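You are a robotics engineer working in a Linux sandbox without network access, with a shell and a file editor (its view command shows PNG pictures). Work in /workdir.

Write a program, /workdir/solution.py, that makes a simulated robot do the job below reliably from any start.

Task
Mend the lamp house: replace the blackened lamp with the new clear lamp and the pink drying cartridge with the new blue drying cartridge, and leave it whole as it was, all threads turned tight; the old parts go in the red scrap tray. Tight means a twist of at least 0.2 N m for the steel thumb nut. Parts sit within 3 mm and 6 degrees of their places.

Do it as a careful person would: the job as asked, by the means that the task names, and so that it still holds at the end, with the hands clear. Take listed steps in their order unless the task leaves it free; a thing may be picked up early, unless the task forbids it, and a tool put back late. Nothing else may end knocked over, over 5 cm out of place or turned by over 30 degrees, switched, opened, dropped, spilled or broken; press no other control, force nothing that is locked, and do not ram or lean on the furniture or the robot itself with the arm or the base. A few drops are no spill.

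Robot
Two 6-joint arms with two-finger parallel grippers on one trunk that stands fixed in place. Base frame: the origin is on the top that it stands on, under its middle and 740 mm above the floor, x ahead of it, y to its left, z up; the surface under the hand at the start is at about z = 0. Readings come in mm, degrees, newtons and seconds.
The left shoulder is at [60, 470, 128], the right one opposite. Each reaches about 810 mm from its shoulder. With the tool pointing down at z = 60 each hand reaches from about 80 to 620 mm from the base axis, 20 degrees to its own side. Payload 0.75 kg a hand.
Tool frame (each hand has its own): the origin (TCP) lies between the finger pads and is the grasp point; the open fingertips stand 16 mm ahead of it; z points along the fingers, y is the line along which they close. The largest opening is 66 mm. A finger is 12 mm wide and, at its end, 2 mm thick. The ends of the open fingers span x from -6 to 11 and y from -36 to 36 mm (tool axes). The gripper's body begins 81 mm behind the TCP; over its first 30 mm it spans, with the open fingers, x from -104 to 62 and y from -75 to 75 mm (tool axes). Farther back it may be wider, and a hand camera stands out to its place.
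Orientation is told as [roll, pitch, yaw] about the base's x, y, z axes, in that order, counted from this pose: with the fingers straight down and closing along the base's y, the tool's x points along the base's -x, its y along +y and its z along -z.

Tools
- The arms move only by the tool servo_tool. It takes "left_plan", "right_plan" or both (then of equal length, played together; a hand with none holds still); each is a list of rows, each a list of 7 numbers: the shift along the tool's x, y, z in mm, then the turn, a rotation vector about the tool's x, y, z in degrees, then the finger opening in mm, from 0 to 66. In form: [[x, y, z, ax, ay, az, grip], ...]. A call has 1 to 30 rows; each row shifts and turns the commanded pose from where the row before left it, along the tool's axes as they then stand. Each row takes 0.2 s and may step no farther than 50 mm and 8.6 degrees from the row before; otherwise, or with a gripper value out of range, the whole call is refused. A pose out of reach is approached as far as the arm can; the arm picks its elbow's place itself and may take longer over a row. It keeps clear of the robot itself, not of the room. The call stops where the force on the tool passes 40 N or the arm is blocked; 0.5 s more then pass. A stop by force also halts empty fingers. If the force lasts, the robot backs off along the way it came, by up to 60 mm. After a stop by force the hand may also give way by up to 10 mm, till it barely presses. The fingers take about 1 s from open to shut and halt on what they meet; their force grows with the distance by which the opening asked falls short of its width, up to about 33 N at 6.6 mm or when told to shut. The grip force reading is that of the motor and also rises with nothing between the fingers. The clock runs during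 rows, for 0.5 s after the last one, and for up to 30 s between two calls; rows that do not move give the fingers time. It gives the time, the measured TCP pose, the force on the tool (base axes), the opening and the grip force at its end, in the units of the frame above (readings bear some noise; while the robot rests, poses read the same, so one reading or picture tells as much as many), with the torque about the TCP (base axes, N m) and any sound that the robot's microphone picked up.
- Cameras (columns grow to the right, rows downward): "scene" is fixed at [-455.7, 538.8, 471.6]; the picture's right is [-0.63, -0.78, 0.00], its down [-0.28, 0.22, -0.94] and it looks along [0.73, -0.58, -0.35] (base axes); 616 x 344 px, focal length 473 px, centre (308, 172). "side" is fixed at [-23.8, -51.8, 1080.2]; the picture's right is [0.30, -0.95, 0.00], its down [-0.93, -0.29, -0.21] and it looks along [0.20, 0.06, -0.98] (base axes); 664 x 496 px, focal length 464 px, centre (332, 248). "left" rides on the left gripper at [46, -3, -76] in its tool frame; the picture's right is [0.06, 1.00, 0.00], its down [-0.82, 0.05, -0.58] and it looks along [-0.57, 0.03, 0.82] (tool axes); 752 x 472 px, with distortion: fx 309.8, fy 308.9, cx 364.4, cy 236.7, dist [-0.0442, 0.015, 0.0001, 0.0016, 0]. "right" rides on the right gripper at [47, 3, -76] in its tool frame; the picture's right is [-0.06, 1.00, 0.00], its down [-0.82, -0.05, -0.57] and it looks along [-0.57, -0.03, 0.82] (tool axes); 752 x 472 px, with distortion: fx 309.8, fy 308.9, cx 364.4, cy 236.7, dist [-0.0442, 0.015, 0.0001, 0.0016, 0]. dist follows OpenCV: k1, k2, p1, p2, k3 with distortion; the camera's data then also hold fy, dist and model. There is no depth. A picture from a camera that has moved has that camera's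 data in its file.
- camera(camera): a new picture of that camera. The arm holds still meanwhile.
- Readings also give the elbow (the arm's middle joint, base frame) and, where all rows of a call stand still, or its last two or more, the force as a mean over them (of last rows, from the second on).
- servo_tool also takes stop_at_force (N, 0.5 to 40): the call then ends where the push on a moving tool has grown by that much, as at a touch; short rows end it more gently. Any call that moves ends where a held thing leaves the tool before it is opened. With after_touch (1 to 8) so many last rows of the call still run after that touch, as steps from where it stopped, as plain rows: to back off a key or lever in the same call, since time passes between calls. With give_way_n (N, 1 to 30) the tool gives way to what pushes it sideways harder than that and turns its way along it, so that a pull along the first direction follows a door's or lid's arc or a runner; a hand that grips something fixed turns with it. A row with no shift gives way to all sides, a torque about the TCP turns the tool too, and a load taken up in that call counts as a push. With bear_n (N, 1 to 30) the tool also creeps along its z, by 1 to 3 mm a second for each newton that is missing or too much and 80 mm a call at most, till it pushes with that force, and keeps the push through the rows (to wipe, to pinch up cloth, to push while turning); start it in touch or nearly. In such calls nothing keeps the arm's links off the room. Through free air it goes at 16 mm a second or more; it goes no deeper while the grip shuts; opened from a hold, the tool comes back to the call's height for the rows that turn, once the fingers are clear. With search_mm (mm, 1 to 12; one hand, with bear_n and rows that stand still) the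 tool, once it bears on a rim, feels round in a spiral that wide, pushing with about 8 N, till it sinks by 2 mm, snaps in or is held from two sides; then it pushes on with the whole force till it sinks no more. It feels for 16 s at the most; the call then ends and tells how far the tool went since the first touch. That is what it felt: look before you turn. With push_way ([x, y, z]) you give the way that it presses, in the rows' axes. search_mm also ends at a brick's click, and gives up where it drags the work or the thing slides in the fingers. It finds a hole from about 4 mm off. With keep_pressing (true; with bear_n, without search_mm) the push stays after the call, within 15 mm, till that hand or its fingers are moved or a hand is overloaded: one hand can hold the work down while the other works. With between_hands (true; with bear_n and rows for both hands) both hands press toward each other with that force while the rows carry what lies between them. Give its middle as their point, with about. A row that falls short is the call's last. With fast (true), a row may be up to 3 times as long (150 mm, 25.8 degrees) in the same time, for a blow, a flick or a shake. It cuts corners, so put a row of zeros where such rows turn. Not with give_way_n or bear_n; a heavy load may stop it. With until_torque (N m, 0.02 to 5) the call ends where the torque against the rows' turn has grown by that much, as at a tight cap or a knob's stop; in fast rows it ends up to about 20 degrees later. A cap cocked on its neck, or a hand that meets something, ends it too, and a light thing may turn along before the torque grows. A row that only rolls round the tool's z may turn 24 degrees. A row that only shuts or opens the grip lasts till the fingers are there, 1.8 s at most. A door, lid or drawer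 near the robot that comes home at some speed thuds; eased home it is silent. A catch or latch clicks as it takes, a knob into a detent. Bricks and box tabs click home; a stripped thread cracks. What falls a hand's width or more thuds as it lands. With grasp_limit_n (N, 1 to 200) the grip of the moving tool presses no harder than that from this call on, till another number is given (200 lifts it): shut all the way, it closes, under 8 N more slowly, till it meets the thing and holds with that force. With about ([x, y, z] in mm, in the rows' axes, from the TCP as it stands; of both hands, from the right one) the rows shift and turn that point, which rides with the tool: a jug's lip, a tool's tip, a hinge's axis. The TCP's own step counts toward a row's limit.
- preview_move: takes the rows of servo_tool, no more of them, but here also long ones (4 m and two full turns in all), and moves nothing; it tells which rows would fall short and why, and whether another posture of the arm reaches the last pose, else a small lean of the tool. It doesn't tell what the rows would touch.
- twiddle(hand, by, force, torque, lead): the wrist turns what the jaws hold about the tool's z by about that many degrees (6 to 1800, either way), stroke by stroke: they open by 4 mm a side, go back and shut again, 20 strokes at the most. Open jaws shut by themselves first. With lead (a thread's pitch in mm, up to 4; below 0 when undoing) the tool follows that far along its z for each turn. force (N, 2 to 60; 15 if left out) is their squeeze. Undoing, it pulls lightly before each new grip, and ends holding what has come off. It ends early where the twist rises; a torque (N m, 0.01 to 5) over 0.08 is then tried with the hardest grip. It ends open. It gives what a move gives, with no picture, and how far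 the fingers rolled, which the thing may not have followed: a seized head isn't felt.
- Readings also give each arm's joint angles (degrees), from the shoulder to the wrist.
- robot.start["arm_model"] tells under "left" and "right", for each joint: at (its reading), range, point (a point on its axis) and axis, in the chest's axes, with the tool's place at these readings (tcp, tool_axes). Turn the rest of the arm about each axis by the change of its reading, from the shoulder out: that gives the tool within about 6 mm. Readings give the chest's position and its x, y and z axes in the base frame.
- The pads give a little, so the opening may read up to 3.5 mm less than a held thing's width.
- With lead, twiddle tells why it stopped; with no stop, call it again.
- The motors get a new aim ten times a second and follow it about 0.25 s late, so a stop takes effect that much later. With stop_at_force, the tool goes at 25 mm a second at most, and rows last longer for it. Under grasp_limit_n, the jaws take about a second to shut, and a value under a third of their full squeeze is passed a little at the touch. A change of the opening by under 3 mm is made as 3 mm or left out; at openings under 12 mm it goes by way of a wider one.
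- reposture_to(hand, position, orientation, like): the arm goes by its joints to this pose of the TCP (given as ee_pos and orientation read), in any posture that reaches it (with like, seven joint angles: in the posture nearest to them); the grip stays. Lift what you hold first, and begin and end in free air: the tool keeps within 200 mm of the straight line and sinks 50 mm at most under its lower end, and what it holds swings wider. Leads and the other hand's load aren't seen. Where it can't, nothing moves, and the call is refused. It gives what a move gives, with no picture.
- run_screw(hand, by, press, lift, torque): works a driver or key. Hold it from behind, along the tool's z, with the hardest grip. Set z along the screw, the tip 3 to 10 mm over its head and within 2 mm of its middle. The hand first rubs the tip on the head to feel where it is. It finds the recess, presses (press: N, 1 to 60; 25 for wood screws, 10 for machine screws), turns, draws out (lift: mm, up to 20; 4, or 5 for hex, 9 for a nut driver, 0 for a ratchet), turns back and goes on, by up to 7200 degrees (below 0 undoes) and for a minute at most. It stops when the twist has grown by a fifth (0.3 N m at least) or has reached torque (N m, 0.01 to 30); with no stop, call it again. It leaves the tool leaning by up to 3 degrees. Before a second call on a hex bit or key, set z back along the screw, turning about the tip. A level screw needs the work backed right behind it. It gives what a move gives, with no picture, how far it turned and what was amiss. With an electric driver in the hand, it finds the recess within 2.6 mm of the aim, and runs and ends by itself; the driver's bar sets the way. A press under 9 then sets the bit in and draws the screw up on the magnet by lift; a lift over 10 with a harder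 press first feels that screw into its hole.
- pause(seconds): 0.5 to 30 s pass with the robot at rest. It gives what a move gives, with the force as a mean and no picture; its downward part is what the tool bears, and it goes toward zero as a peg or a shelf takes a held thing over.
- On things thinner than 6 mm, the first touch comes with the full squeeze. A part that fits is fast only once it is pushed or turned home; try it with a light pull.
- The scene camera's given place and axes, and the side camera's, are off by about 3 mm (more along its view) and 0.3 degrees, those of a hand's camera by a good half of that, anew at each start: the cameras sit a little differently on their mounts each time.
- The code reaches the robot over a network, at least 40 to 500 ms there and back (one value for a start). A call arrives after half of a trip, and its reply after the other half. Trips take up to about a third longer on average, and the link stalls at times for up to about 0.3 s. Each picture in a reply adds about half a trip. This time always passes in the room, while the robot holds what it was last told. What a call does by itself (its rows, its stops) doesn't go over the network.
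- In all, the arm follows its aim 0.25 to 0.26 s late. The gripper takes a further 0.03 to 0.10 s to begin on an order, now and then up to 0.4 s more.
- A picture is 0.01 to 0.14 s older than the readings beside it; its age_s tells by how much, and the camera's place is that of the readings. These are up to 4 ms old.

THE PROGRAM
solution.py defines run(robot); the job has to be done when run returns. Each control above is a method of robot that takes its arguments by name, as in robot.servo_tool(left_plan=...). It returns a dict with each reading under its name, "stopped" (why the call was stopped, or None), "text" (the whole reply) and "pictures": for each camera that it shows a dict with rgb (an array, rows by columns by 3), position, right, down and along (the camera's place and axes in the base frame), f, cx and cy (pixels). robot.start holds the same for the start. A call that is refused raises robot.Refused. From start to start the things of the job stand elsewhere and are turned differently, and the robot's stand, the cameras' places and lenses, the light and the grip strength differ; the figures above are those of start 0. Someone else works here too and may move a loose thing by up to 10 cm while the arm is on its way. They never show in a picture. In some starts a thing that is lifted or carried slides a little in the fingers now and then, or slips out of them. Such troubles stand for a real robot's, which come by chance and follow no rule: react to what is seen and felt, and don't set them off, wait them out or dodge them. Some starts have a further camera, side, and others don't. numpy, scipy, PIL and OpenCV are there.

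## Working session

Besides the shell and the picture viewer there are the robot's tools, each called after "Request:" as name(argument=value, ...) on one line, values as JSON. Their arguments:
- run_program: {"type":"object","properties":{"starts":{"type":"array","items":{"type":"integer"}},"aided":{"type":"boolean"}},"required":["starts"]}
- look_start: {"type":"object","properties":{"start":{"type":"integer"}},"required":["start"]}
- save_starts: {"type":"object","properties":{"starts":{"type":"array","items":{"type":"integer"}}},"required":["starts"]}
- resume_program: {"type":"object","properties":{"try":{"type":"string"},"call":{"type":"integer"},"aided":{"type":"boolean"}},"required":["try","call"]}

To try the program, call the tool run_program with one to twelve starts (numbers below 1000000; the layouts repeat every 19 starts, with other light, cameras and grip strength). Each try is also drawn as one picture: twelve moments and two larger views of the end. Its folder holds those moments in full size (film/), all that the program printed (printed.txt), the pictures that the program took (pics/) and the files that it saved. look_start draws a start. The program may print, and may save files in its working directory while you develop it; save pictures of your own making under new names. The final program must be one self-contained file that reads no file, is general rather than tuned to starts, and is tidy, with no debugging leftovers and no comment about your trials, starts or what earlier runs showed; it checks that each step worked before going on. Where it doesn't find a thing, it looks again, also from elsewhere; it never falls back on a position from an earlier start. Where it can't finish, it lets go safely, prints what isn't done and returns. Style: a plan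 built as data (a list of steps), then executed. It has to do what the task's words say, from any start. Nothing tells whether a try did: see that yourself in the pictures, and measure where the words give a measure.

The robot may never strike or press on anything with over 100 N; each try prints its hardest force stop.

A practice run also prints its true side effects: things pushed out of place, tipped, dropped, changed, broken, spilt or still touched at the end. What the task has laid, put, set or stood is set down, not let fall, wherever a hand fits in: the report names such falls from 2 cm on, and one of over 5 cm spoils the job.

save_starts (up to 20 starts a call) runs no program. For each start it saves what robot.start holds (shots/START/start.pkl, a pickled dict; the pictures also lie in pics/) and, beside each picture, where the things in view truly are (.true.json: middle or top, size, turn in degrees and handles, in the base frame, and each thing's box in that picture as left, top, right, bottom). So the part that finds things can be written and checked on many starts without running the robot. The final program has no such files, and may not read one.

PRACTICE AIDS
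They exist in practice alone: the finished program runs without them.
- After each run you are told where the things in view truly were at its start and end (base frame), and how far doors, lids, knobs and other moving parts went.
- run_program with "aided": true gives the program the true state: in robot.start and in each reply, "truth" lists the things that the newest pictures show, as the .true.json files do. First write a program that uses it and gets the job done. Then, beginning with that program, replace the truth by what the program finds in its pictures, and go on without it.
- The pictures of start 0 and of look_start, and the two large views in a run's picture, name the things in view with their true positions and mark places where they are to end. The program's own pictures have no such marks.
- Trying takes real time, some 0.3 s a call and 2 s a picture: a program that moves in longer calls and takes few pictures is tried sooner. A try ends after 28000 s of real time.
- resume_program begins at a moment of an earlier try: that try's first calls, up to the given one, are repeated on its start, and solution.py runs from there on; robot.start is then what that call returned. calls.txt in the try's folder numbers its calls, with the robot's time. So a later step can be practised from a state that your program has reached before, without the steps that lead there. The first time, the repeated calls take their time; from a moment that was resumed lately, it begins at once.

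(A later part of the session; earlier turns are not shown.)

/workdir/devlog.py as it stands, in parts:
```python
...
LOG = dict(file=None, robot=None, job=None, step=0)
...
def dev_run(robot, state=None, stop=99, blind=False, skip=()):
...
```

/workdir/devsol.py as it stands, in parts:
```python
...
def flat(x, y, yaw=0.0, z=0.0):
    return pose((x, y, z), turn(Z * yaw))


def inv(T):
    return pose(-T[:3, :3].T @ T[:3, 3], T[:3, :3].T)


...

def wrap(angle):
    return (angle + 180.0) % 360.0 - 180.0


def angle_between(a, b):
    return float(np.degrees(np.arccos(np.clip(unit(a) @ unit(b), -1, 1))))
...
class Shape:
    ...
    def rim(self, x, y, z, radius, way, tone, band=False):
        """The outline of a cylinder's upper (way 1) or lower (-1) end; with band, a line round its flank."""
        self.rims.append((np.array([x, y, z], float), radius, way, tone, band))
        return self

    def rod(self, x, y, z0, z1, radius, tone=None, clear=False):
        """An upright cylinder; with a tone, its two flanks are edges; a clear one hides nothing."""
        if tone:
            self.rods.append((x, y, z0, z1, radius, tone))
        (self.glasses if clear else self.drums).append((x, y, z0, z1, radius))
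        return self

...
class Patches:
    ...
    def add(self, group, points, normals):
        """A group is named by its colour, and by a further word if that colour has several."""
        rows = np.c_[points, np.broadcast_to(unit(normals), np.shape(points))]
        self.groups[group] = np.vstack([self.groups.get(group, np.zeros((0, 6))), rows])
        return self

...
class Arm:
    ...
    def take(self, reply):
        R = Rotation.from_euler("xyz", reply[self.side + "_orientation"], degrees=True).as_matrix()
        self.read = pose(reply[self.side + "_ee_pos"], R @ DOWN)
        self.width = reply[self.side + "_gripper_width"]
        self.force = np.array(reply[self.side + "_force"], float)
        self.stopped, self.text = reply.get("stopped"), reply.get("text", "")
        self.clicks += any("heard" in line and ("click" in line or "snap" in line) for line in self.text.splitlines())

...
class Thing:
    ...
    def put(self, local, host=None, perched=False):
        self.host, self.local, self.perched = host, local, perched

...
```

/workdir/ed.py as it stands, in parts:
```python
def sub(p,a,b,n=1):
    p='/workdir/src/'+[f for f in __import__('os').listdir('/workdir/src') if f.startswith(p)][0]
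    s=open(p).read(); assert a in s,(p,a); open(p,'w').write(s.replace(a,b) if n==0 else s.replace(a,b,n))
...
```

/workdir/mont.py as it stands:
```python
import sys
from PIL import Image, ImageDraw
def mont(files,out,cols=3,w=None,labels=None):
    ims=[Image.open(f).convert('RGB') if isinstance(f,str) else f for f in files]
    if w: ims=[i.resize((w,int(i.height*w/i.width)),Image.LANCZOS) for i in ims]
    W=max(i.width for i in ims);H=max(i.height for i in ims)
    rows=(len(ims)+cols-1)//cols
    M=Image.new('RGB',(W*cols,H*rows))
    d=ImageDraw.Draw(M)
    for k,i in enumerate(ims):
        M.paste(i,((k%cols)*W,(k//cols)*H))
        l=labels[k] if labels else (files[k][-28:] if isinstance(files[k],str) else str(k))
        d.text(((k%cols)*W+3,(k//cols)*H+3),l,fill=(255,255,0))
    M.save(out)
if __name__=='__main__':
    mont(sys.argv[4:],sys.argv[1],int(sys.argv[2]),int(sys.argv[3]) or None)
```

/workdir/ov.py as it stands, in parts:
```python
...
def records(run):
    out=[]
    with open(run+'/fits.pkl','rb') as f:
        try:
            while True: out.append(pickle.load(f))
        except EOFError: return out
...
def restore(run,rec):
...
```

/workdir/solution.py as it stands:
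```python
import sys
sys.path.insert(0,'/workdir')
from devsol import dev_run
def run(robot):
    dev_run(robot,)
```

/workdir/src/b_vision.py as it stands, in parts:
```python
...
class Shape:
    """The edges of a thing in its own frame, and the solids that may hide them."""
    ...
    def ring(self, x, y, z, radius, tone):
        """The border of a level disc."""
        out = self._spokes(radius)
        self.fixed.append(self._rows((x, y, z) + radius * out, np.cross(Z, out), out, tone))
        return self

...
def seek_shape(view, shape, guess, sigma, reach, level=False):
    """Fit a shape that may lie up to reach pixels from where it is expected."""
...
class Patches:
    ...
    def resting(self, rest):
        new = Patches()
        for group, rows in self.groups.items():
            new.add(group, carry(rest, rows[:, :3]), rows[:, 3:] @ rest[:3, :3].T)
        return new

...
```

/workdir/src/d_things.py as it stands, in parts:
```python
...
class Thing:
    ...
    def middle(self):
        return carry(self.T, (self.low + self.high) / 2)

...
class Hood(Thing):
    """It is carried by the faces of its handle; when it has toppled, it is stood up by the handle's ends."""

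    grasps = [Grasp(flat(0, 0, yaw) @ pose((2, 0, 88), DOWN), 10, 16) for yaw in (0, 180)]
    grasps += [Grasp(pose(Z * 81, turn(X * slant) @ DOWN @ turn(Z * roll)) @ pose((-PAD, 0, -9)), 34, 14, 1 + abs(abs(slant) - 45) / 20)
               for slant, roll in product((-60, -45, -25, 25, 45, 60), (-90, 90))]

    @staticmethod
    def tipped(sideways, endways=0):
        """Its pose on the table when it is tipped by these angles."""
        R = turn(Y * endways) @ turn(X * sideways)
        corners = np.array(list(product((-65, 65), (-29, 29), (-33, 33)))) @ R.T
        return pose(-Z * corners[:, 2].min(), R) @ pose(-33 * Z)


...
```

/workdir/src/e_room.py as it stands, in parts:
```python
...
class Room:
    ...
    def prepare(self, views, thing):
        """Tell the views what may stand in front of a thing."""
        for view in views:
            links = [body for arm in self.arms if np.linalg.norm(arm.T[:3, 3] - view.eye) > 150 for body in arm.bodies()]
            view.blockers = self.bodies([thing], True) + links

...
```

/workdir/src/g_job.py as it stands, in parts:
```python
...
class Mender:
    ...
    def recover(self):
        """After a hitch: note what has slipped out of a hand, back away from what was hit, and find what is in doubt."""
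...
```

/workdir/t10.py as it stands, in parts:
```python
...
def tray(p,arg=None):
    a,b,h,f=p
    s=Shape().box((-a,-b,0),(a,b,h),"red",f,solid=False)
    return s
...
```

```bash
cd /workdir && cat /tmp/nutcmp.py; cat st.py; cat devlog.py; cat build.py; cat t3.py; cat all3.sh; cat ov.py; cat lg.sh nl.sh; cat ed.py
```

```text
import sys; sys.path.insert(0,'/workdir')
from ov import *
for run in sorted(glob.glob('runs/041_*')):
    seen=set(); out=[]
    for rec in records(run):
        if rec['name']=='thumb nut' and rec['tag']=='refit' and rec['pic'] not in seen and rec['fit'][2,2]>.9 and (len(out)<9 or run.endswith('13')):
            job,arm,view,thing=restore(run,rec); seen.add(rec['pic'])
            job.room.prepare([view],thing); r=[]
            for way in (0,2):
                f=seek_shape(view,thing.shape,flat(*rec['fit'][:2,3])@thing.rests[way],(5,5,2,.7,.7,4),14,True); r.append(f)
            if max(r[0].count,r[1].count)>35: out.append('%s:%d/%d'%(rec['pic'],100*r[0].share,100*r[1].share))
    print(run[9:],' '.join(out))
from devsol import *
import glob,sys
def load(run,name):
    f=sorted(glob.glob('/workdir/runs/%s*/state_*_%s.pkl'%(run,name)),key=lambda f:int(f.split('state_')[1].split('_')[0]))[-1]
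    n,first,job=pickle.load(open(f,'rb'))
    class R: start = pickle.load(open('/workdir/shots/0/start.pkl', 'rb'))
    new = Mender(R)
    for a, b in [(job, new), (job.eyes, new.eyes), (job.room, new.room), *zip(job.arms, new.arms), *zip(job.room.things, new.room.things)]:
        for k, v in b.__dict__.items():
            if k not in a.__dict__ or k in ('shape', 'grasps', 'patches', 'spots', 'fixed', 'rests', 'width') and not isinstance(a, Arm): setattr(a, k, v)
    LOG['echo']=True
    return job

# ---- dev only
import pickle, os, time, re
np.set_printoptions(suppress=True, linewidth=200, precision=1)
LOG = dict(file=None, robot=None, job=None, step=0)
def fmt(x):
    if isinstance(x, Fit): return 'fit %.2f/%d' % (x.share, x.count)
    if isinstance(x, Hop): return '%s g%d c%.1f->%s%s' % (x.arm.side, round(np.degrees(np.arccos(-x.grasp.T[2, 2]))), x.grasp.cost, x.site.T[:3, 3].round(), 'H' if x.site.host else 'T' if x.site.floor else '')
    if isinstance(x, Arm):
        extra = [l for l in x.text.split('\n') if not l.startswith(('left_', 'right_', 'chest', 'time_s', 'stops so far', 'stopped in', 'heard')) and 'joints allow' not in l]
        m = re.search(x.side + r'_ft_torque: (.*)', x.text)
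        return 'p%s w%.1f F%s M%s %s' % (x.T[:3, 3], x.width, x.force, m and m.group(1), ' '.join(extra)[:300])
    if isinstance(x, (float, np.floating)): return '%.2f' % x
    return str(x)
MID = {'blackened lamp': 28, 'clear lamp': 28, 'pink cartridge': 24, 'blue cartridge': 24, 'thumb nut': 8.5, 'hood': 45}
def true_of(name, T):
    r = LOG['robot']
    if not r or not r.truth or name not in MID: return ''
    c = carry(T, Z * MID[name]); ts = [t for t in r.truth if all(w in t['name'] for w in name.split())]
    if not ts: return ' T:unseen'
    t = min(ts, key=lambda t: np.linalg.norm(c - (t.get('centre') or t.get('top'))))
    return ' T:err%s tilt %.1f/%s' % (c - (t.get('centre') or t.get('top')), angle_between(T[:3, 2], Z), t.get('tilt', 0))
def log(tag, *a):
    a = list(a)
    if tag in ('refit', 'in hand', 'in hand again') and LOG['job'] and LOG['file']:
        j = LOG['job']
        with open('fits.pkl', 'ab') as f: pickle.dump(dict(pic=LOG['robot'].pic, tag=tag, name=a[0], fit=a[1].T, guess=a[2], arms={m.side: (m.read, m.errors, m.mount, m.width) for m in j.arms},
            things=[(t.local, t.host.side if isinstance(t.host, Arm) else t.host and 'house', t.floor) for t in j.room.things]), f)
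    if len(a) > 1 and isinstance(a[-2], Fit) and isinstance(a[-1], np.ndarray):
        D = inv(a[-1]) @ a[-2].T; a[-1] = '%s %s @%s' % (D[:3, 3], turn_of(D[:3, :3]), a[-2].T[:3, 3]) + true_of(a[-3], a[-2].T)
    r = LOG['robot']
    line = '%s %s %s' % ('[%d|%s]' % (r.n, r.pic) if r else '', tag, ' '.join(fmt(x) for x in a))
    if LOG['file']: LOG['file'].write(line + '\n'); LOG['file'].flush()
    elif LOG.get('echo'): print(line)
    if tag == 'mark' and LOG['job']: snapshot(a[0])
def snapshot(name):
    pickle.dump((LOG['robot'].n, LOG['step'], LOG['job']), open('state_%d_%s.pkl' % (LOG['robot'].n, name), 'wb'))
class Spy:
    def __init__(s, robot, n=0, blind=False):
        s.r, s.n, s.pic, s.truth, s.Refused = robot, n, '', None, robot.Refused
        s.start = dict(robot.start)
        if blind: s.start['pictures'] = {k: v for k, v in robot.start['pictures'].items() if k != 'side'}
    def __reduce__(s): return (current, ())
    def __getattr__(s, name):
        def call(**k):
            out = getattr(s.r, name)(**k); s.n += 1
            if name == 'camera':
                s.truth = out.get('truth'); fs = sorted(f for f in os.listdir('pics') if f.endswith('png')) if os.path.isdir('pics') else ['']
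                s.pic = max(fs, key=lambda f: int(f.split('_')[0] or 0)).split('_')[0]
            else:
                m = re.search(r'heard.*', out.get('text', ''))
                if m or out.get('stopped'): log('!', m and m.group(0) or '', (out.get('stopped') or '').split(';')[0][:110])
            return out
        return call
def current(): return LOG['robot']
def dev_run(robot, state=None, stop=99, blind=False, skip=()):
    LOG['file'] = open('log.txt', 'w'); spy = LOG['robot'] = Spy(robot, 0, blind); first = 0
    if state:
        spy.n, first, job = pickle.load(open(state, 'rb'))
        class R: start = pickle.load(open('/workdir/shots/0/start.pkl', 'rb'))
        new = Mender(R)
        for a, b in [(job, new), (job.eyes, new.eyes), (job.room, new.room), *zip(job.arms, new.arms), *zip(job.room.things, new.room.things)]:
            for k, v in b.__dict__.items():
                if k not in a.__dict__ or k in ('shape', 'grasps', 'patches', 'spots', 'fixed', 'rests', 'width') and not isinstance(a, Arm): setattr(a, k, v)
    else: job = Mender(spy)
    LOG['job'] = job; t0 = time.time()
    for k, (name, *step) in enumerate(job.steps()):
        if first <= k < stop and k not in skip:
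            LOG['step'] = k; log('STEP', k, name, 'cpu %d wall %d' % (time.process_time(), time.time() - t0)); snapshot('step%d' % k)
            if not job.attempt(name, *step): print('FAILED', k, name); break
            if k == 17: print('DONE')
    LOG['step'] = stop; snapshot('end'); print('calls', spy.n, 'wall', round(time.time() - t0), 'cpu', round(time.process_time()))
def dev_load(robot, state):
    LOG['file'] = open('log.txt', 'w'); spy = LOG['robot'] = Spy(robot, 0, False); LOG['echo'] = True
    spy.n, first, job = pickle.load(open(state, 'rb')); LOG['job'] = job
    return job
def show(tag, arm, *names):
    c = LOG['robot'].camera(camera=arm.side)
    print(tag, fmt(arm), 'q', arm.q.round(2).tolist(), [(t['centre'], t.get('tilt', 0)) for n in names for t in c['truth'] if n in t['name']])
import glob,sys,re
src=''.join(open(f).read() for f in sorted(glob.glob('/workdir/src/*.py')))
open('/workdir/devsol.py','w').write(src+open('/workdir/devlog.py').read())
if len(sys.argv)>1 and sys.argv[1]=='final':
    open('/workdir/solution.py','w').write(''.join(l for l in src.splitlines(True) if not l.lstrip().startswith('log(')))
elif len(sys.argv)>1:
    open('/workdir/solution.py','w').write("import sys\nsys.path.insert(0,'/workdir')\nfrom devsol import dev_run\ndef run(robot):\n    dev_run(robot,%s)\n"%sys.argv[1])
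# offline planner test
from devsol import *
import sys
def sim(s,echo=False):
    st=pickle.load(open(f'shots/{s}/start.pkl','rb'))
    class R: start=st
    m=Mender(R); room=m.room; LOG['echo']=echo
    for th,T in zip(room.things,pickle.load(open(f'v/lay{s}.pkl','rb'))): th.put(T)
    if s==11: room.new_cartridge.put(flat(222,245,-103)@room.new_cartridge.rests[1])
    for th in (room.new_lamp,room.new_cartridge):
        if th.resting()[0]==0: th.put(flat(*th.resting()[1])@th.rests[1])
    import dev; tr=dev.truths(s)
    for th,n in ((room.new_lamp,'clear lamp'),(room.new_cartridge,'blue drying cartridge'),(room.holder,'spares holder')):
        way,pl=th.resting()
        if n in tr:
            yaw=tr[n]['yaw']; pl[:2]=tr[n]['centre'][:2]; pl[2]=min((yaw+k*90 for k in range(-4,5)),key=lambda y:abs(y-pl[2])); th.put(flat(*pl)@th.rests[way])
    for a in m.arms: a.read=a.home
    out=[]; rows=[0]
    def travel(arm,T):
        for o in m.arms:
            if o is not arm and gap(o.T,o.home)[0]>50: rows[0]+=len(room.route(o,o.home)); o.read=o.home
        rows[0]+=len(room.route(arm,T)); arm.read=T
    def pick(arm,part,grasp,tool):
        arm.grip=arm.width=grasp.opening; part.grasp=grasp
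        travel(arm,tool@pose((0,0,-65))); lift=room.house_site(part,part.local).lift if part.host else 45
        if part in room.nuts and part.host:
            sw=m.sweep(part.T)
            if sw[1]-sw[0]<330: out.append(str(sw))
        arm.read=shifted(tool,Z*lift); part.put(inv(grasp.T),arm); part.floor=0
        out.append('%s%d%s'%(arm.side[0],round(np.degrees(np.arccos(-grasp.T[2,2]))),'*'*int(grasp.cost//3)+('u' if grasp.T[2,0]>.1 else '')))
    def place(arm,part,site,target):
        T=target@inv(part.local); travel(arm,shifted(T,Z*site.lift)); arm.read=T@pose((0,0,-65))
        if site.host: part.put(inv(site.host.T)@site.T,site.host)
        else: part.put(target); part.floor=site.floor
        if not site.host: out[-1]+='%s(%d,%d)'%('S' if target[2,2]>.7 else 'L',*target[:2,3]) if not site.floor else ('T' if target[2,2]<.7 else 'Ts')
    m.pick,m.place,m.eyes.refresh,m.eyes.hunt=pick,place,lambda:0,lambda t:0; m.tighten=m.press_home=lambda p:0
    t0=time.time(); m.hand=min(m.arms,key=lambda arm: np.linalg.norm(arm.kin.shoulder - room.house.middle)- 0.2 * np.linalg.norm(arm.kin.shoulder - room.tray.middle))
    if s==11: room.house.put(shifted(room.house.T,(-48,-48,0)))
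    for k,(name,f,*a) in enumerate(m.steps()):
        if f in(m.set_aside,m.scrap,m.fit):
            try: f(*a); out.append('|')
            except Hitch as h: out.append('FAIL %s: %s'%(name,h)); break
    print(s,' '.join(out),'rows',rows[0],'%ds'%(time.time()-t0),flush=True)
for s in sys.argv[1].split(','): sim(int(s),len(sys.argv)>2)
(timeout 550 python3 t3.py 0,1,2,3,4,5,6,7,8,9 > v/o1.txt 2>&1 &) ; timeout 550 python3 t3.py 10,11,12,13,14,15,16,17,18 > v/o2.txt 2>&1; while pgrep -f "t3.py 0,1" >/dev/null; do sleep 2; done; cat v/o1.txt v/o2.txt
"""ov.py run pic[:k] ... -> v/a.png overlays (yellow guess, red fit); also importable: case(run,pic)"""
from devsol import *
import dev, glob, sys
from mont import mont
def records(run):
    out=[]
    with open(run+'/fits.pkl','rb') as f:
        try:
            while True: out.append(pickle.load(f))
        except EOFError: return out
class R: start = pickle.load(open('/workdir/shots/0/start.pkl', 'rb'))
def restore(run,rec):
    job=Mender(R); arms={a.side:a for a in job.arms}
    st=sorted(glob.glob(run+'/state_*.pkl'))
    if st:
        old=pickle.load(open(st[0],'rb'))[2]
        for a,b in zip(job.arms,old.arms): a.kin=b.kin
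    for side,(read,err,mount,w) in rec['arms'].items():
        a=arms[side]; a.read,a.errors,a.mount,a.width=read,err,mount,w
    for t,(local,host,floor) in zip(job.room.things,rec['things']):
        t.put(local, job.room.house if host=='house' else arms.get(host)); t.floor=floor
    f=[g for g in glob.glob('%s/pics/%s_*.png'%(run,rec['pic']))][0]; arm=arms[f.split('_')[-1][:-4]]
    view=View(dev.load_pic(f)); view.T=arm.T@arm.mount
    for hull in finger_hulls(arm.width): view.hide(carry(arm.T,hull),3)
    thing=min([t for t in job.room.things if t.name==rec['name'] and t.known],key=lambda t:gap(t.T,rec['guess'])[0])
    return job,arm,view,thing
if __name__=='__main__':
    run=glob.glob('runs/%s*'%sys.argv[1])[0]; recs=records(run); ims=[]; labels=[]
    for p in sys.argv[2:]:
        p,_,k=p.partition(':'); rec=[r for r in recs if int(r['pic'])==int(p)][int(k or -1)]
        job,arm,view,thing=restore(run,rec)
        if rec['tag']=='refit': job.room.prepare([view],thing)
        sh=job.room.whole(thing)
        ims.append(dev.draw(view,[(sh,rec['fit']),(sh,rec['guess'])][:int(os.environ.get('N',1))],scale=float(os.environ.get('S',1)))); labels.append(p+' '+rec['name'])
    mont(ims,'v/a.png',min(len(ims),2),labels=labels)
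# lg.sh [run] [width] [from line pattern]: log without routine refits
d=${1:-$(ls -d runs/* | tail -1)}; [ -d "$d" ] || d=$(ls -d runs/$d*)
grep -v "refit .* fit 0.[6-9]\|refit .* fit 1.00\| miss " $d/log.txt | sed 's/array//; s/  */ /g' | cut -c1-${2:-160}
# nl.sh run fromstep : nut strokes with the house place
d=runs/$1; sed -n "/STEP ${2:-14}/,\$p" $d/log.txt | grep "stroke\|tug\|HITCH\|refit lamp\|STEP\|searched" | sed 's/refit lamp house fit/H/; s/  */ /g; s/\[ /[/g; s/^\[\([0-9]*\)|[0-9]*\]/\1/; s/ p\[[^]]*\]//; s/M\[.*, /M/' | awk '/ H /{h=$0; sub(/.*@/,"@",h); next} {print $0, h; h=""}' | cut -c1-100
def sub(p,a,b,n=1):
    p='/workdir/src/'+[f for f in __import__('os').listdir('/workdir/src') if f.startswith(p)][0]
    s=open(p).read(); assert a in s,(p,a); open(p,'w').write(s.replace(a,b) if n==0 else s.replace(a,b,n))
def cut(p,a,b,new):
    p='/workdir/src/'+[f for f in __import__('os').listdir('/workdir/src') if f.startswith(p)][0]
    s=open(p).read(); i=s.index(a); j=s.index(b,i) if b else len(s); open(p,'w').write(s[:i]+new+s[j:])
```

```bash
cd /workdir && python3 build.py && cat > /tmp/nutcmp2.py <<'E'
import sys; sys.path.insert(0,'/workdir')
from ov import *
old=Shape(1.5).rod(0, 0, 0, 4.5, 8).rod(0, 0, 4.5, 17, 12.65, "neutral").rim(0, 0, 4.5, 12.65, -1, "neutral")
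old.ring(0, 0, 17, 12.6, "light").ring(0, 0, 17, 3.4, "dark")
for run in sorted(glob.glob('runs/041_*')):
    seen=set(); out=[]
    for rec in records(run):
        if rec['name']=='thumb nut' and rec['tag']=='refit' and rec['pic'] not in seen and rec['fit'][2,2]>.9 and (len(out)<7):
            job,arm,view,thing=restore(run,rec); seen.add(rec['pic'])
            job.room.prepare([view],thing); r=[]
            for sh,way in ((old,0),(thing.shape,0),(thing.shape,2)):
                f=seek_shape(view,sh,flat(*rec['fit'][:2,3])@thing.rests[way],(5,5,2,.7,.7,4),14,True); r.append(f)
            if max(r[0].count,r[1].count)>35: out.append('%s:%d,%d/%d'%(rec['pic'],100*r[0].share,100*r[1].share,100*r[2].share))
    print(run[9:],' '.join(out))
E
python3 /tmp/nutcmp2.py
```

```text
start11 148:52,52/47 233:80,80/51 264:82,82/52 431:51,51/52 571:72,72/58 575:65,65/54 577:77,77/50
start12 149:66,66/47 237:77,77/47 266:62,62/55 503:68,68/54 506:66,66/51 513:77,77/50 515:75,75/49
start13 139:58,58/54 223:70,70/51 251:95,95/61 501:52,52/45 503:56,56/44 505:64,64/53 582:72,72/48
start14 135:57,57/44 205:77,77/41 232:91,92/60 548:37,37/40 559:82,82/52 563:81,81/42 566:77,77/43
start15 129:50,50/45 206:72,72/50 237:91,92/52 332:68,69/37 420:90,90/58 457:49,49/42 459:56,56/43
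start16 134:79,79/45 217:65,65/43 489:85,85/51 491:76,76/42 495:78,78/48 571:56,56/42 574:60,60/42
start17 142:83,83/50 229:79,79/51 476:87,87/51 479:89,89/50 481:82,82/50 574:81,81/50 576:84,84/46
start6 129:65,65/52 226:50,50/50
start7 122:65,65/48 126:66,66/50 200:85,85/49 204:76,76/45 340:93,86/52 483:68,68/48 485:62,62/44
start9 150:62,62/46 247:63,63/44
```

```bash
cd /workdir && python3 - <<'E'
from ed import *
sub('a','''def wrap(angle):
    return (angle + 180.0) % 360.0 - 180.0


''','')
E
python3 build.py && sed -i 's/m.pick,m.place,m.eyes.refresh,m.eyes.hunt=pick,place,lambda:0,lambda t:0;/m.pick,m.place,m.eyes.refresh,m.eyes.hunt=pick,place,lambda:0,lambda t:0;/' t3.py && bash all3.sh
```

```text
0 l0S(180,330) | l0S(120,300) | l0S(0,240) | r46T | r66**L(196,-144) l38u | l55uT | r90L(168,-50) l38u | l0 | l0 | l0 | rows 579 22s
1 l0S(180,270) | l0S(270,210) | l0S(30,240) | r55T | l38u | l55uT | r115*L(159,-72) l38u | l0 | l0 | l0 | rows 503 17s
2 l0S(180,330) | l0S(240,210) | l0S(0,240) | r46T | r46u | l55uT | l46u | l0 | l0 | l0 | rows 476 12s
3 l0S(0,180) | l0S(240,300) | l0S(120,240) | r46uT | r90L(62,-90) r38u | r46uT | r90L(66,-90) r38u | l0 | l0 | l0 | rows 592 20s
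4 l0S(30,210) | l0S(-30,150) | l0S(210,270) | r46uT | l55u | r46uT | r55u | l0 | l0 | l0 | rows 531 13s
5 l0S(180,270) | l0S(270,240) | l0S(30,210) | r46T | r90L(226,-84) l46u | l55uT | r66 | l0 | l0 | l0 | rows 499 16s
6 r0S(120,-240) | r0S(150,-300) | r0S(-30,-240) | l46uT | l90uL(-65,166) l38u | l55T | r66u | r0 | r0 | r0 | rows 481 14s
7 r0S(150,-240) | r0S(90,-300) | r0S(-120,-300) | r46uT | l132*L(-180,208) r46u | l46T | l46 | r0 | r0 | r0 | rows 640 19s
8 l0S(-30,300) | l0S(30,300) | l0S(210,270) | r46uT | l90L(264,44) l38u | r46uT | l38u | l0 | l0 | l0 | rows 546 20s
9 l0S(240,270) | l0S(150,270) | l0S(30,210) | r46T | l90L(125,-15) r38u | l55uT | l66 | l0 | l0 | l0 | rows 511 17s
10 l0S(-30,240) | l0S(-30,300) | l0S(210,300) | r46T | r90uL(65,-104) l38u | l55uT | l66u | l0 | l0 | l0 | rows 469 17s
11 r0S(330,-240) | r0S(-30,-330) | r0S(0,-180) | r55uL(360,88) l90T | l90L(474,74) r46u | l66T | l66u | r0 | r0 | r0 | rows 687 26s
12 l0S(240,270) | l0S(150,270) | l0S(30,210) | r46T | r46u | l55uT | r90L(129,-72) l38u | l0 | l0 | l0 | rows 508 17s
13 l0S(0,180) | l0S(240,150) | l0S(120,240) | r46uT | r90L(24,-106) r38u | r46uT | r90*L(300,-126) r38u | l0 | l0 | l0 | rows 553 16s
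14 l0S(-30,120) | l0S(-30,270) | l0S(210,300) | l55uT | l46u | l38uL(96,30) r55T | l90L(129,-72) l38u | l0 | l0 | l0 | rows 565 22s
15 l0S(0,180) | l0S(240,180) | l0S(120,240) | r46uT | r90L(344,-144) r38u | r46uT | r90L(288,-69) r38u | l0 | l0 | l0 | rows 571 19s
16 l0S(30,210) | l0S(-30,150) | l0S(210,270) | r55T | r66u | r46uT | l90L(144,210) l46 | l0 | l0 | l0 | rows 497 17s
17 l0S(30,210) | l0S(30,120) | l0S(180,270) | r46T | r46 | l55T | r46L(270,-204) l46 | l0 | l0 | l0 | rows 554 15s
18 l0S(210,300) | l0S(-30,270) | l0S(30,150) | r55T | r55 | l55uT | l90L(99,-72) l38u | l0 | l0 | l0 | rows 434 17s
```

```bash
cd /workdir && python3 - <<'E'
s=open('t3.py').read()
s=s.replace("""            try: f(*a); out.append('|')
""","""            try:
                if k in (8,9,10,11,12): 
                    if a: a[0].put(a[1] if len(a)>1 else flat(*room.tray.middle[:2],0,4)@a[0].rests[1], room.house if len(a)>1 else None)
                    continue
                f(*a); out.append('|')
                if k==7:
                    way,pl=room.hood.resting(); room.hood.put(flat(*pl)@room.hood.rests[1+s%2]); out.append('TOPPLE'); f(*a); out.append('|')
                if k==13:
                    for nut,w in zip(room.nuts,(1,2)): nut.put(flat(*nut.resting()[1][:2],s*50)@nut.rests[w])
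""")
open('t13.py','w').write(s)
E
sed 's/t3.py/t13.py/g' all3.sh > all13.sh; bash all13.sh
```

```text
Traceback (most recent call last):
  File "/workdir/devsol.py", line 698, in play
    self.take(self.robot.servo_tool(**{self.side + "_plan": rows}, **options))
              ^^^^^^^^^^^^^^^^^^^^^
AttributeError: type object 'R' has no attribute 'servo_tool'

During handling of the above exception, another exception occurred:

Traceback (most recent call last):
  File "/workdir/t13.py", line 52, in <module>
    for s in sys.argv[1].split(','): sim(int(s),len(sys.argv)>2)
                                     ~~~^^^^^^^^^^^^^^^^^^^^^^^^
  File "/workdir/t13.py", line 47, in sim
    way,pl=room.hood.resting(); room.hood.put(flat(*pl)@room.hood.rests[1+s%2]); out.append('TOPPLE'); f(*a); out.append('|')
                                                                                                       ~^^^^
  File "/workdir/devsol.py", line 1681, in set_aside
    self.bring(part, lambda: room.table_sites(
    ~~~~~~~~~~^^^^^^^^^^^^^^^^^^^^^^^^^^^^^^^^
  File "/workdir/devsol.py", line 1767, in bring
    arm, view = eyes.look_at(thing.middle, 150)
                ~~~~~~~~~~~~^^^^^^^^^^^^^^^^^^^
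  File "/workdir/devsol.py", line 1547, in look_at
    self.travel(arm, poses[np.argmin(np.abs(postures - arm.posture).max(1) + 500 * poses[:, 2, 2])])
    ~~~~~~~~~~~^^^^^^^^^^^^^^^^^^^^^^^^^^^^^^^^^^^^^^^^^^^^^^^^^^^^^^^^^^^^^^^^^^^^^^^^^^^^^^^^^^^^^
  File "/workdir/devsol.py", line 1409, in travel
    mover.follow(self.room.route(mover, T), 32)
    ~~~~~~~~~~~~^^^^^^^^^^^^^^^^^^^^^^^^^^^^^^^
  File "/workdir/devsol.py", line 723, in follow
    self.drive(goals, np.clip(way / 0.3, -1, 1) * self.FRICTION, pace, **options)
    ~~~~~~~~~~^^^^^^^^^^^^^^^^^^^^^^^^^^^^^^^^^^^^^^^^^^^^^^^^^^^^^^^^^^^^^^^^^^^
  File "/workdir/devsol.py", line 712, in drive
    self.play(aims[1:] + aims[-1:] * 2, **options)
    ~~~~~~~~~^^^^^^^^^^^^^^^^^^^^^^^^^^^^^^^^^^^^^
  File "/workdir/devsol.py", line 699, in play
    except self.robot.Refused as refusal:
           ^^^^^^^^^^^^^^^^^^
AttributeError: type object 'R' has no attribute 'Refused'
10 l0S(-30,240) | l0S(-30,300) | l0S(210,300) | TOPPLE l60S(210,300) | l0 | l45S(180,150) l0 | l135L(210,248) l45S(210,240) l0 | rows 459 18s
11 r0S(330,-240) | r0S(-30,-330) | r0S(0,-180) | TOPPLE r45S(0,-180) | r0 | r90*L(325,-232) r45S(330,-240) r0 | r135L(385,82) l45uS(360,0) r0 | rows 608 21s
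12 l0S(240,270) | l0S(150,270) | l0S(30,210) | TOPPLE l60uS(30,210) | l0 | l135L(202,325) l45S(240,270) l0 | l135L(157,304) l45S(150,300) l0 | rows 510 18s
13 l0S(0,180) | l0S(240,150) | l0S(120,240) | TOPPLE l45uS(120,240) | l0 | l135L(38,180) l45S(30,180) l0 | l135L(158,180) l45S(150,180) l0 | rows 543 20s
14 l0S(-30,120) | l0S(-30,270) | l0S(210,300) | TOPPLE l45S(210,300) | l0 | l135L(214,127) l45S(210,90) l0 | l135L(240,218) l45S(240,180) l0 | rows 538 21s
Traceback (most recent call last):
  File "/workdir/devsol.py", line 698, in play
    self.take(self.robot.servo_tool(**{self.side + "_plan": rows}, **options))
              ^^^^^^^^^^^^^^^^^^^^^
AttributeError: type object 'R' has no attribute 'servo_tool'

During handling of the above exception, another exception occurred:

Traceback (most recent call last):
  File "/workdir/t13.py", line 52, in <module>
    for s in sys.argv[1].split(','): sim(int(s),len(sys.argv)>2)
                                     ~~~^^^^^^^^^^^^^^^^^^^^^^^^
  File "/workdir/t13.py", line 47, in sim
    way,pl=room.hood.resting(); room.hood.put(flat(*pl)@room.hood.rests[1+s%2]); out.append('TOPPLE'); f(*a); out.append('|')
                                                                                                       ~^^^^
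  File "/workdir/devsol.py", line 1681, in set_aside
    self.bring(part, lambda: room.table_sites(
    ~~~~~~~~~~^^^^^^^^^^^^^^^^^^^^^^^^^^^^^^^^
  File "/workdir/devsol.py", line 1767, in bring
    arm, view = eyes.look_at(thing.middle, 150)
                ~~~~~~~~~~~~^^^^^^^^^^^^^^^^^^^
  File "/workdir/devsol.py", line 1547, in look_at
    self.travel(arm, poses[np.argmin(np.abs(postures - arm.posture).max(1) + 500 * poses[:, 2, 2])])
    ~~~~~~~~~~~^^^^^^^^^^^^^^^^^^^^^^^^^^^^^^^^^^^^^^^^^^^^^^^^^^^^^^^^^^^^^^^^^^^^^^^^^^^^^^^^^^^^^
  File "/workdir/devsol.py", line 1409, in travel
    mover.follow(self.room.route(mover, T), 32)
    ~~~~~~~~~~~~^^^^^^^^^^^^^^^^^^^^^^^^^^^^^^^
  File "/workdir/devsol.py", line 723, in follow
    self.drive(goals, np.clip(way / 0.3, -1, 1) * self.FRICTION, pace, **options)
    ~~~~~~~~~~^^^^^^^^^^^^^^^^^^^^^^^^^^^^^^^^^^^^^^^^^^^^^^^^^^^^^^^^^^^^^^^^^^^
  File "/workdir/devsol.py", line 712, in drive
    self.play(aims[1:] + aims[-1:] * 2, **options)
    ~~~~~~~~~^^^^^^^^^^^^^^^^^^^^^^^^^^^^^^^^^^^^^
  File "/workdir/devsol.py", line 699, in play
    except self.robot.Refused as refusal:
           ^^^^^^^^^^^^^^^^^^
AttributeError: type object 'R' has no attribute 'Refused'
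```

```bash
cd /workdir && sed -i 's/m.pick,m.place,m.eyes.refresh,m.eyes.hunt=/m.eyes.look_at=lambda *a:(None,None); m.pick,m.place,m.eyes.refresh,m.eyes.hunt=/' t3.py t13.py && bash all13.sh 2>&1 | cut -c1-220
```

```text
0 l0S(180,330) | l0S(120,300) | l0S(0,240) | TOPPLE FAIL take off the hood: there is no way to carry the hood there rows 62 9s
1 l0S(180,270) | l0S(270,210) | l0S(30,240) | TOPPLE l45S(30,240) | l0 | l45S(180,270) l0 | l135L(171,270) l45S(180,270) l0 | rows 427 16s
2 l0S(180,330) | l0S(240,210) | l0S(0,240) | TOPPLE FAIL take off the hood: there is no way to carry the hood there rows 78 8s
3 l0S(0,180) | l0S(240,300) | l0S(120,240) | TOPPLE FAIL take off the hood: there is no way to carry the hood there rows 83 8s
4 l0S(30,210) | l0S(-30,150) | l0S(210,270) | TOPPLE l45uS(210,270) | l0 | l45S(90,180) l0 | l135L(67,184) l45S(60,180) l0 | rows 474 18s
5 l0S(180,270) | l0S(270,240) | l0S(30,210) | TOPPLE l45S(30,210) | l0 | l135L(171,270) l45S(180,270) l0 | l135L(171,270) l45S(180,270) l0 | rows 542 20s
6 r0S(120,-240) | r0S(150,-300) | r0S(-30,-240) | TOPPLE r45S(-30,-240) | r0 | r45S(120,-180) r0 | r135L(111,-240) r45S(120,-180) r0 | rows 433 15s
7 r0S(150,-240) | r0S(90,-300) | r0S(-120,-300) | TOPPLE FAIL take off the hood: there is no way to carry the hood there rows 101 9s
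8 l0S(-30,300) | l0S(30,300) | l0S(210,270) | TOPPLE l45uS(210,270) | l0 | l135uL(205,112) l45S(210,120) l0 | l135L(172,325) l45S(150,270) l0 | rows 452 23s
9 l0S(240,270) | l0S(150,270) | l0S(30,210) | TOPPLE l45S(30,210) | l0 | l45S(240,270) l0 | l135L(157,274) l45S(150,270) l0 | rows 428 17s
10 l0S(-30,240) | l0S(-30,300) | l0S(210,300) | TOPPLE l60S(210,300) | l0 | l45S(180,150) l0 | l135L(210,248) l45S(210,240) l0 | rows 459 17s
11 r0S(330,-240) | r0S(-30,-330) | r0S(0,-180) | TOPPLE r45S(0,-180) | r0 | r90*L(325,-232) r45S(330,-240) r0 | r135L(385,82) l45uS(360,0) r0 | rows 608 21s
12 l0S(240,270) | l0S(150,270) | l0S(30,210) | TOPPLE l60uS(30,210) | l0 | l135L(202,325) l45S(240,270) l0 | l135L(157,304) l45S(150,300) l0 | rows 510 19s
13 l0S(0,180) | l0S(240,150) | l0S(120,240) | TOPPLE l45uS(120,240) | l0 | l135L(38,180) l45S(30,180) l0 | l135L(158,180) l45S(150,180) l0 | rows 543 20s
14 l0S(-30,120) | l0S(-30,270) | l0S(210,300) | TOPPLE l45S(210,300) | l0 | l135L(214,127) l45S(210,90) l0 | l135L(240,218) l45S(240,180) l0 | rows 538 22s
15 l0S(0,180) | l0S(240,180) | l0S(120,240) | TOPPLE FAIL take off the hood: there is no way to carry the hood there rows 80 9s
16 l0S(30,210) | l0S(-30,150) | l0S(210,270) | TOPPLE l45S(210,270) | l0S(180,240) l0 | l90*L(37,214) l45S(30,210) l0 | l135L(37,184) l45S(30,180) l0 | rows 500 26s
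17 l0S(30,210) | l0S(30,120) | l0S(180,270) | TOPPLE l45uS(180,270) | l0 | l45S(30,210) l0 | l135L(37,184) l45S(30,180) l0 | rows 433 18s
18 l0S(210,300) | l0S(-30,270) | l0S(30,150) | TOPPLE FAIL take off the hood: there is no way to carry the hood there rows 64 9s
```

```bash
cd /workdir && python3 - <<'E'
from ed import *
sub('d','product((-60, -45, -25, 25, 45, 60), (-90, 90))','product((-73, -60, -45, -25, 25, 45, 60, 73), (-90, 90))')
sub('d','34, 14, 1 + abs(abs(slant) - 45) / 20)','34, 14, 1 + abs(abs(slant) - 45) / 25)')
E
python3 build.py; python3 t13.py 0,2,3 2>&1 | cut -c1-220 & python3 t13.py 7,15,18 2>&1 | cut -c1-220; wait
```

```text
0 l0S(180,330) | l0S(120,300) | l0S(0,240) | TOPPLE l73S(0,210) | l0 | l90*L(34,307) l45S(30,270) l0 | l135L(97,304) l45S(30,270) l0 | rows 425 20s
2 l0S(180,330) | l0S(240,210) | l0S(0,240) | TOPPLE l73S(0,240) | l0 | l90*L(34,307) l45S(30,300) l0 | l135L(175,-52) r45S(150,30) l0 | rows 527 21s
3 l0S(0,180) | l0S(240,300) | l0S(120,240) | TOPPLE l73uS(89,240) | l0 | l45S(30,150) l0 | l135L(187,274) l45S(180,270) l0 | rows 448 16s
7 r0S(150,-240) | r0S(90,-300) | r0S(-120,-300) | TOPPLE r73uS(-120,-240) | r0 | r45S(-90,-120) r0 | r135L(-120,-248) r45S(-90,-120) r0 | rows 495 17s
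15 l0S(0,180) | l0S(240,180) | l0S(120,240) | TOPPLE l73uS(90,240) | l0 | l45S(30,180) l0 | l135L(158,210) l45S(150,210) l0 | rows 405 15s
18 l0S(210,300) | l0S(-30,270) | l0S(30,150) | TOPPLE l73uS(210,30) | l0 | l90*L(205,292) l45S(210,300) l0 | l135L(-25,202) l45S(30,120) l0 | rows 410 26s
```

```bash
cd /workdir && ls runs/041_start9 runs/041_start13 | grep state | tr '\n' ' '; bash lg.sh runs/041_start9 140 | sed -n '/STEP 7/,$p' | head -24; echo; bash lg.sh runs/041_start13 140 | sed -n '/STEP 14/,$p' | grep -v "stroke\|work" | head -40
```

```text
state_0_step0.pkl state_112_step6.pkl state_188_step7.pkl state_18_step3.pkl state_207_step8.pkl state_209_step9.pkl state_237_step10.pkl state_288_mount.pkl state_29_step4.pkl state_29_step5.pkl state_309_step11.pkl state_339_step12.pkl state_395_mount.pkl state_422_step13.pkl state_442_mount.pkl state_451_step14.pkl state_469_mount.pkl state_529_step15.pkl state_602_mount.pkl state_662_end.pkl state_6_step1.pkl state_8_step2.pkl state_0_step0.pkl state_121_step6.pkl state_18_step3.pkl state_210_step7.pkl state_30_step4.pkl state_30_step5.pkl state_440_end.pkl state_6_step1.pkl state_8_step2.pkl [210|247] STEP 7 take off the hood cpu 33 wall 505
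[212|249] plan hood left g0 c0.0->[ 30. 210. 0.] 2.55
[214|251] refit thumb nut fit 0.00/0 [0. 0. 0.] [0. 0. 0.] @[210.8 269.8 0. ] T:err[ 7.8 -2.2 -0.5] tilt 0.0/0
[214|251] approach 44.53 18.95
[221|257] grip hood 9.40
[223|260] in hand hood fit 0.97/94 [ 0.4 -0.1 -0.2] [-0. -0.4 -0.1] @[204.3 124. 115.1] T:err[ 6.2 -1.3 0.1] tilt 0.3/0
[224|260] ! heard: thud stopped in row 7 (left hand): the held thing left the tool
[224|260] HITCH the left arm was stopped: stopped in row 7 (left hand): the held thing left the tool; the commanded pose is now the measured
[228|266] search hood 0 [ 38.5 140.4 87.5] 0.36
[230|268] search hood 0 [ 70.4 154.6 33.8] 0.56
[230|268] refit hood fit 0.27/64 [-13.4 -4.8 -0.1] [ 0.9 -0.3 -0.5] @[ 61.9 143.1 -0.1] T:err[-10.9 1.4 15.9] tilt 1.0/90
[230|268] search hood 0 [ 87. 169.3 8.2] 0.09
[232|270] search hood 0 [ 64.1 140.2 170.5] 0.47
[232|270] refit hood fit 0.16/43 [ 4.1 -4.4 0.1] [-0.3 -0.8 -6. ] @[ 60.7 145.2 0.1] T:err[-11.7 3.9 16.1] tilt 0.8/90
[232|270] search hood 0 [ 63.6 162.8 138.9] 0.22
[234|272] search hood 0 [ 66.3 191.2 141.2] 0.52
[234|272] refit hood fit 0.24/63 [-9.5 4.5 0.4] [-0. 0.1 19.6] @[ 70.9 181.7 0.4] T:err[-2.2 40.7 16.4] tilt 0.1/90
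[234|272] search hood 0 [ 62.3 164.7 40.7] 0.29
[236|274] search hood 0 None 0.00
[238|276] search hood 0 None 0.00
[241|280] search hood 0 [57.3 76.1 52.6] 0.40
[245|284] search hood 0 None 0.00
[247|286] search hood 0 None 0.00
[251|291] search hood 0 None 0.00

[451|497] STEP 14 put on and tighten a thumb nut cpu 71 wall 965
[453|499] plan thumb nut left g0 c0.0->[150. 50. 96.]H 0.54
[455|501] refit thumb nut fit 0.52/77 [ 0.1 -0.3 -0.3] [-0. -0.1 0. ] @[ -0.6 179.6 -0.3] T:err[-4.6 -3.4 -0.8] tilt 0.1/0
[455|501] approach 30.38 16.61
[457|503] refit thumb nut fit 0.56/83 [ 0. -0.1 -0.9] [ 0.1 -0.1 0. ] @[ -0.7 179.6 -0.9] T:err[-4.7 -3.4 -1.4] tilt 0.2/0
[460|505] grip thumb nut 24.30
[462|508] in hand thumb nut fit 0.63/64 [ 0.7 -0. 0.3] [ 0.1 -1.1 -0. ] @[ -1.6 183.6 41.5] T:err[-4.5 -3.3 -1. ] tilt 0.8/1
[464|510] in hand thumb nut fit 0.69/70 [-0.3 0.1 0.5] [0. 0.6 0. ] @[147.7 50.3 130.2] T:err[-1.2 0.4 0.7] tilt 0.7/2
[466|512] in hand thumb nut fit 0.70/71 [-0.1 0.1 0.3] [ 0. -0.2 0. ] @[150. 51.3 125.4] T:err[-2.1 0.2 0.9] tilt 0.9/0
[469|515] mark mount
[474|515] tug 0.10 p[148. 55. 123.5] w24.3 F[-0.6 -3.7 -5.4] M[-0.2, -0.09, 0.08] 
[483|529] grip thumb nut 25.00
[489|535] grip thumb nut 25.00
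[500|546] grip thumb nut 25.00
[508|555] grip thumb nut 25.00
[514|561] grip thumb nut 25.00
[520|567] grip thumb nut 25.00
[521|567] ! stopped in row 25 (left hand): the torque grew by the amount asked
[526|573] grip thumb nut 25.00
[527|573] ! stopped in row 6 (left hand): the torque grew by the amount asked
[529|573] STEP 15 put on and tighten a thumb nut cpu 76 wall 1129
[531|580] plan thumb nut left g0 c0.0->[181. -37. 97.]H 0.54
[533|582] refit lamp house fit 0.28/13 [0.8 0. 0.1] [ 0. 0. -0.2] @[165. 6.8 0.1]
[533|582] approach 35.25 16.31
[539|587] grip thumb nut 24.30
[541|590] in hand thumb nut fit 0.72/71 [0. 0. 0.2] [-0. -1.4 -0. ] @[238.8 150.2 40.9] T:err[-3.2 2.4 0.4] tilt 1.0/1
[542|590] ! stopped in row 10 (left hand): the held thing left the tool
[542|590] HITCH the left arm was stopped: stopped in row 10 (left hand): the held thing left the tool; the commanded pose is now the measure
[546|595] search thumb nut 0 [335.8 -20.3 143.1] 1.64
[549|598] search thumb nut 0 [249. 87.6 315.2] 0.83
[549|598] search thumb nut 1 [249.8 85.6 235.7] 0.83
[549|598] refit thumb nut fit 0.50/77 [ 0.5 2.4 -1.9] [ 6.2 0.1 -0. ] @[253.6 95.5 13.2]
[551|600] plan thumb nut left g0 c0.0->[181. -37. 97.]H 4.68
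[554|603] refit thumb nut fit 0.37/53 [-10.2 -3.4 -4.3] [-0. 0. 0.] @[241.2 89. -4.3]
[554|603] refit thumb nut fit 0.35/51 [-10.4 -3.5 -3.9] [0. 0.1 0. ] @[241. 89. -3.9]
[554|603] search thumb nut 0 [316.4 77.4 338.7] 0.81
[554|603] refit thumb nut fit 0.41/37 [11.4 -0.9 0.7] [-0. 0. 0.] @[326.6 72.4 0.7]
[554|603] search thumb nut 1 [315.3 77.6 348.8] 0.82
[554|603] refit thumb nut fit 0.29/25 [-0.7 -0.1 -5.6] [2.9 0. 0. ] @[301.5 80.5 12. ]
[554|603] search thumb nut 0 [289.7 213.6 323.3] 0.80
```

```bash
cd /workdir && python3 - <<'E'
s=open('devlog.py').read()
s=s.replace("def dev_run(robot, state=None, stop=99, blind=False, skip=()):","def dev_run(robot, state=None, stop=99, blind=False, skip=(), fix=None, n=None):")
s=s.replace("""    else: job = Mender(spy)
""","""        if fix:
            for a in job.arms: a.take(robot.start); a.aim = a.read
            spy.n = n; LOG['job'] = job; fix(job)
    else: job = Mender(spy)
""")
s=s.replace("""def dev_load(""","""def slipped(index, side='left', T=None):
    def fix(job):
        part = job.room.things[index]; arm = [a for a in job.arms if a.side == side][0]
        part.grasp = part.grasps[0]; part.put(inv(part.grasp.T), arm); arm.grip = 0.0; job.recover()
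    return fix
def dev_load(""")
open('devlog.py','w').write(s)
s=open('build.py').read()
s=s.replace("from devsol import dev_run","from devsol import *")
open('build.py','w').write(s)
E
grep -n "^22[2-6]\|^ *22[2-6]" runs/041_start9/calls.txt | cut -c1-150; python3 build.py "state='/workdir/runs/041_start9/state_210_step7.pkl',stop=9,fix=slipped(6),n=224"
```

```text
222:222 408.0 s servo_tool
223:223 408.1 s camera
224:224 410.7 s servo_tool
225:225 412.1 s servo_tool
226:226 414.0 s servo_tool
```

Request:
resume_program(try="runs/041_start9", call=224, aided=true)

```text
start 9: the program ran to its end; ended at 469 s after 33 calls; force stops 0; side effects: none; picture: runs/042_start9/film.png
truly, at the start (base frame, mm): lamp house base middle [212.0, 113.0, 52.0], turned -113.0 degrees; lamp hood middle [216.0, 111.0, 75.0], turned -113.0 degrees; blue drying cartridge middle [270.0, -38.0, 10.0], turned -99.0 degrees; clear lamp middle [149.0, -28.0, 14.0], turned 108.0 degrees; steel thumb nut middle [235.0, 155.0, 104.0], turned -113.0 degrees; steel thumb nut middle [198.0, 67.0, 104.0], turned -113.0 degrees; lamp scrap top [80.0, -240.0, 4.0], turned -90.0 degrees; leaflet middle [435.0, 13.0, 133.0], turned -92.0 degrees; spares holder middle [230.0, -240.0, 10.0], turned -90.0 degrees; red scrap tray middle [80.0, -240.0, 15.0], turned -90.0 degrees
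truly, at the end (base frame, mm): lamp house base middle [195.0, 126.0, 52.0], turned -116.0 degrees; lamp hood middle [24.0, 210.0, 45.0], turned 91.0 degrees; blue drying cartridge middle [270.0, -38.0, 10.0], turned -99.0 degrees; clear lamp middle [149.0, -28.0, 14.0], turned 108.0 degrees; steel thumb nut middle [294.0, 273.0, 9.0], turned -120.0 degrees; steel thumb nut middle [203.0, 272.0, 9.0], turned -135.0 degrees; blackened lamp middle [207.0, 139.0, 59.0], turned -116.0 degrees; pink drying cartridge middle [190.0, 105.0, 54.0], turned -116.0 degrees; lamp scrap top [80.0, -240.0, 4.0], turned -90.0 degrees; leaflet middle [435.0, 13.0, 133.0], turned -92.0 degrees; spares holder middle [230.0, -240.0, 10.0], turned -90.0 degrees; red scrap tray middle [80.0, -240.0, 15.0], turned -90.0 degrees
calls 257 wall 68 cpu 12
```

```bash
cd /workdir && bash lg.sh runs/042_start9 170
```

```text
[226|] STEP 7 take off the hood cpu 0 wall 0
[228|268] search hood 2 [ 82. 137.2 69.8] 1.30
[230|270] search hood 0 [ 62.7 156.8 43. ] 0.30
[230|270] search hood 1 [ 16.8 116.3 140.3] 0.30
[230|270] search hood 2 [ 88. 131.2 72. ] 0.64
[232|272] plan hood left g45 c1.0->[ 30. 210. 0.] 5.70
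[235|275] refit lamp house fit 0.52/150 [ 0.8 10.6 -1.6] [-0.3 -0.2 -4.1] @[196.4 125.5 -1.6]
[235|275] approach 38.19 31.37
[240|279] grip hood 33.50
[242|282] in hand hood fit 0.91/119 [0.1 0.4 0. ] [ 0.3 -0.2 -0. ] @[123.7 128.2 116.7] T:err[ 5.7 -0.5 0.8] tilt 91.1/90
[244|285] in hand hood fit 0.87/114 [0. 0.2 0. ] [ 0.2 -0. -0. ] @[ 30. 208.8 45.8] T:err[ 6.1 -1. 0.8] tilt 0.3/1
[246|285] work 1.50 16.66 p[ 20.9 211.2 101.9] w33.5 F[-1. -0.3 1.2] M[0.11, -0.07, -0.02] 
[247|285] work 1.50 10.10 p[ 21.3 211. 95.2] w33.5 F[-0.6 -0.9 2.1] M[0.17, 0.0, 0.03] 
[248|285] work 1.50 4.24 p[ 20.9 210.8 89.4] w33.5 F[-1.3 -0.5 0.6] M[0.15, -0.04, 0.06] 
[249|285] work 1.50 1.12 p[ 21.1 210.4 86.2] w33.5 F[-2.1 0.5 5.8] M[0.15, 0.24, 0.06] 
[250|285] work 1.50 1.12 p[ 21.2 210.4 86.2] w33.5 F[-2.5 -2.5 3.6] M[0.0, 0.18, 0.26] 
[251|285] work 3 0.92 p[ 21.6 210.4 86. ] w33.5 F[-1.4 -0.7 6.3] M[0.09, 0.14, 0.18] 
[251|285] set down hood 0.89 p[ 21.6 210.4 86. ] w33.5 F[-1.4 -0.7 6.3] M[0.09, 0.14, 0.18] 
[255|296] STEP 8 tell the lamp from the cartridge cpu 10 wall 62
[257|298] inspect fit 0.55/295 fit 0.73/399 [np.float64(0.0), np.float64(1.0)]
```

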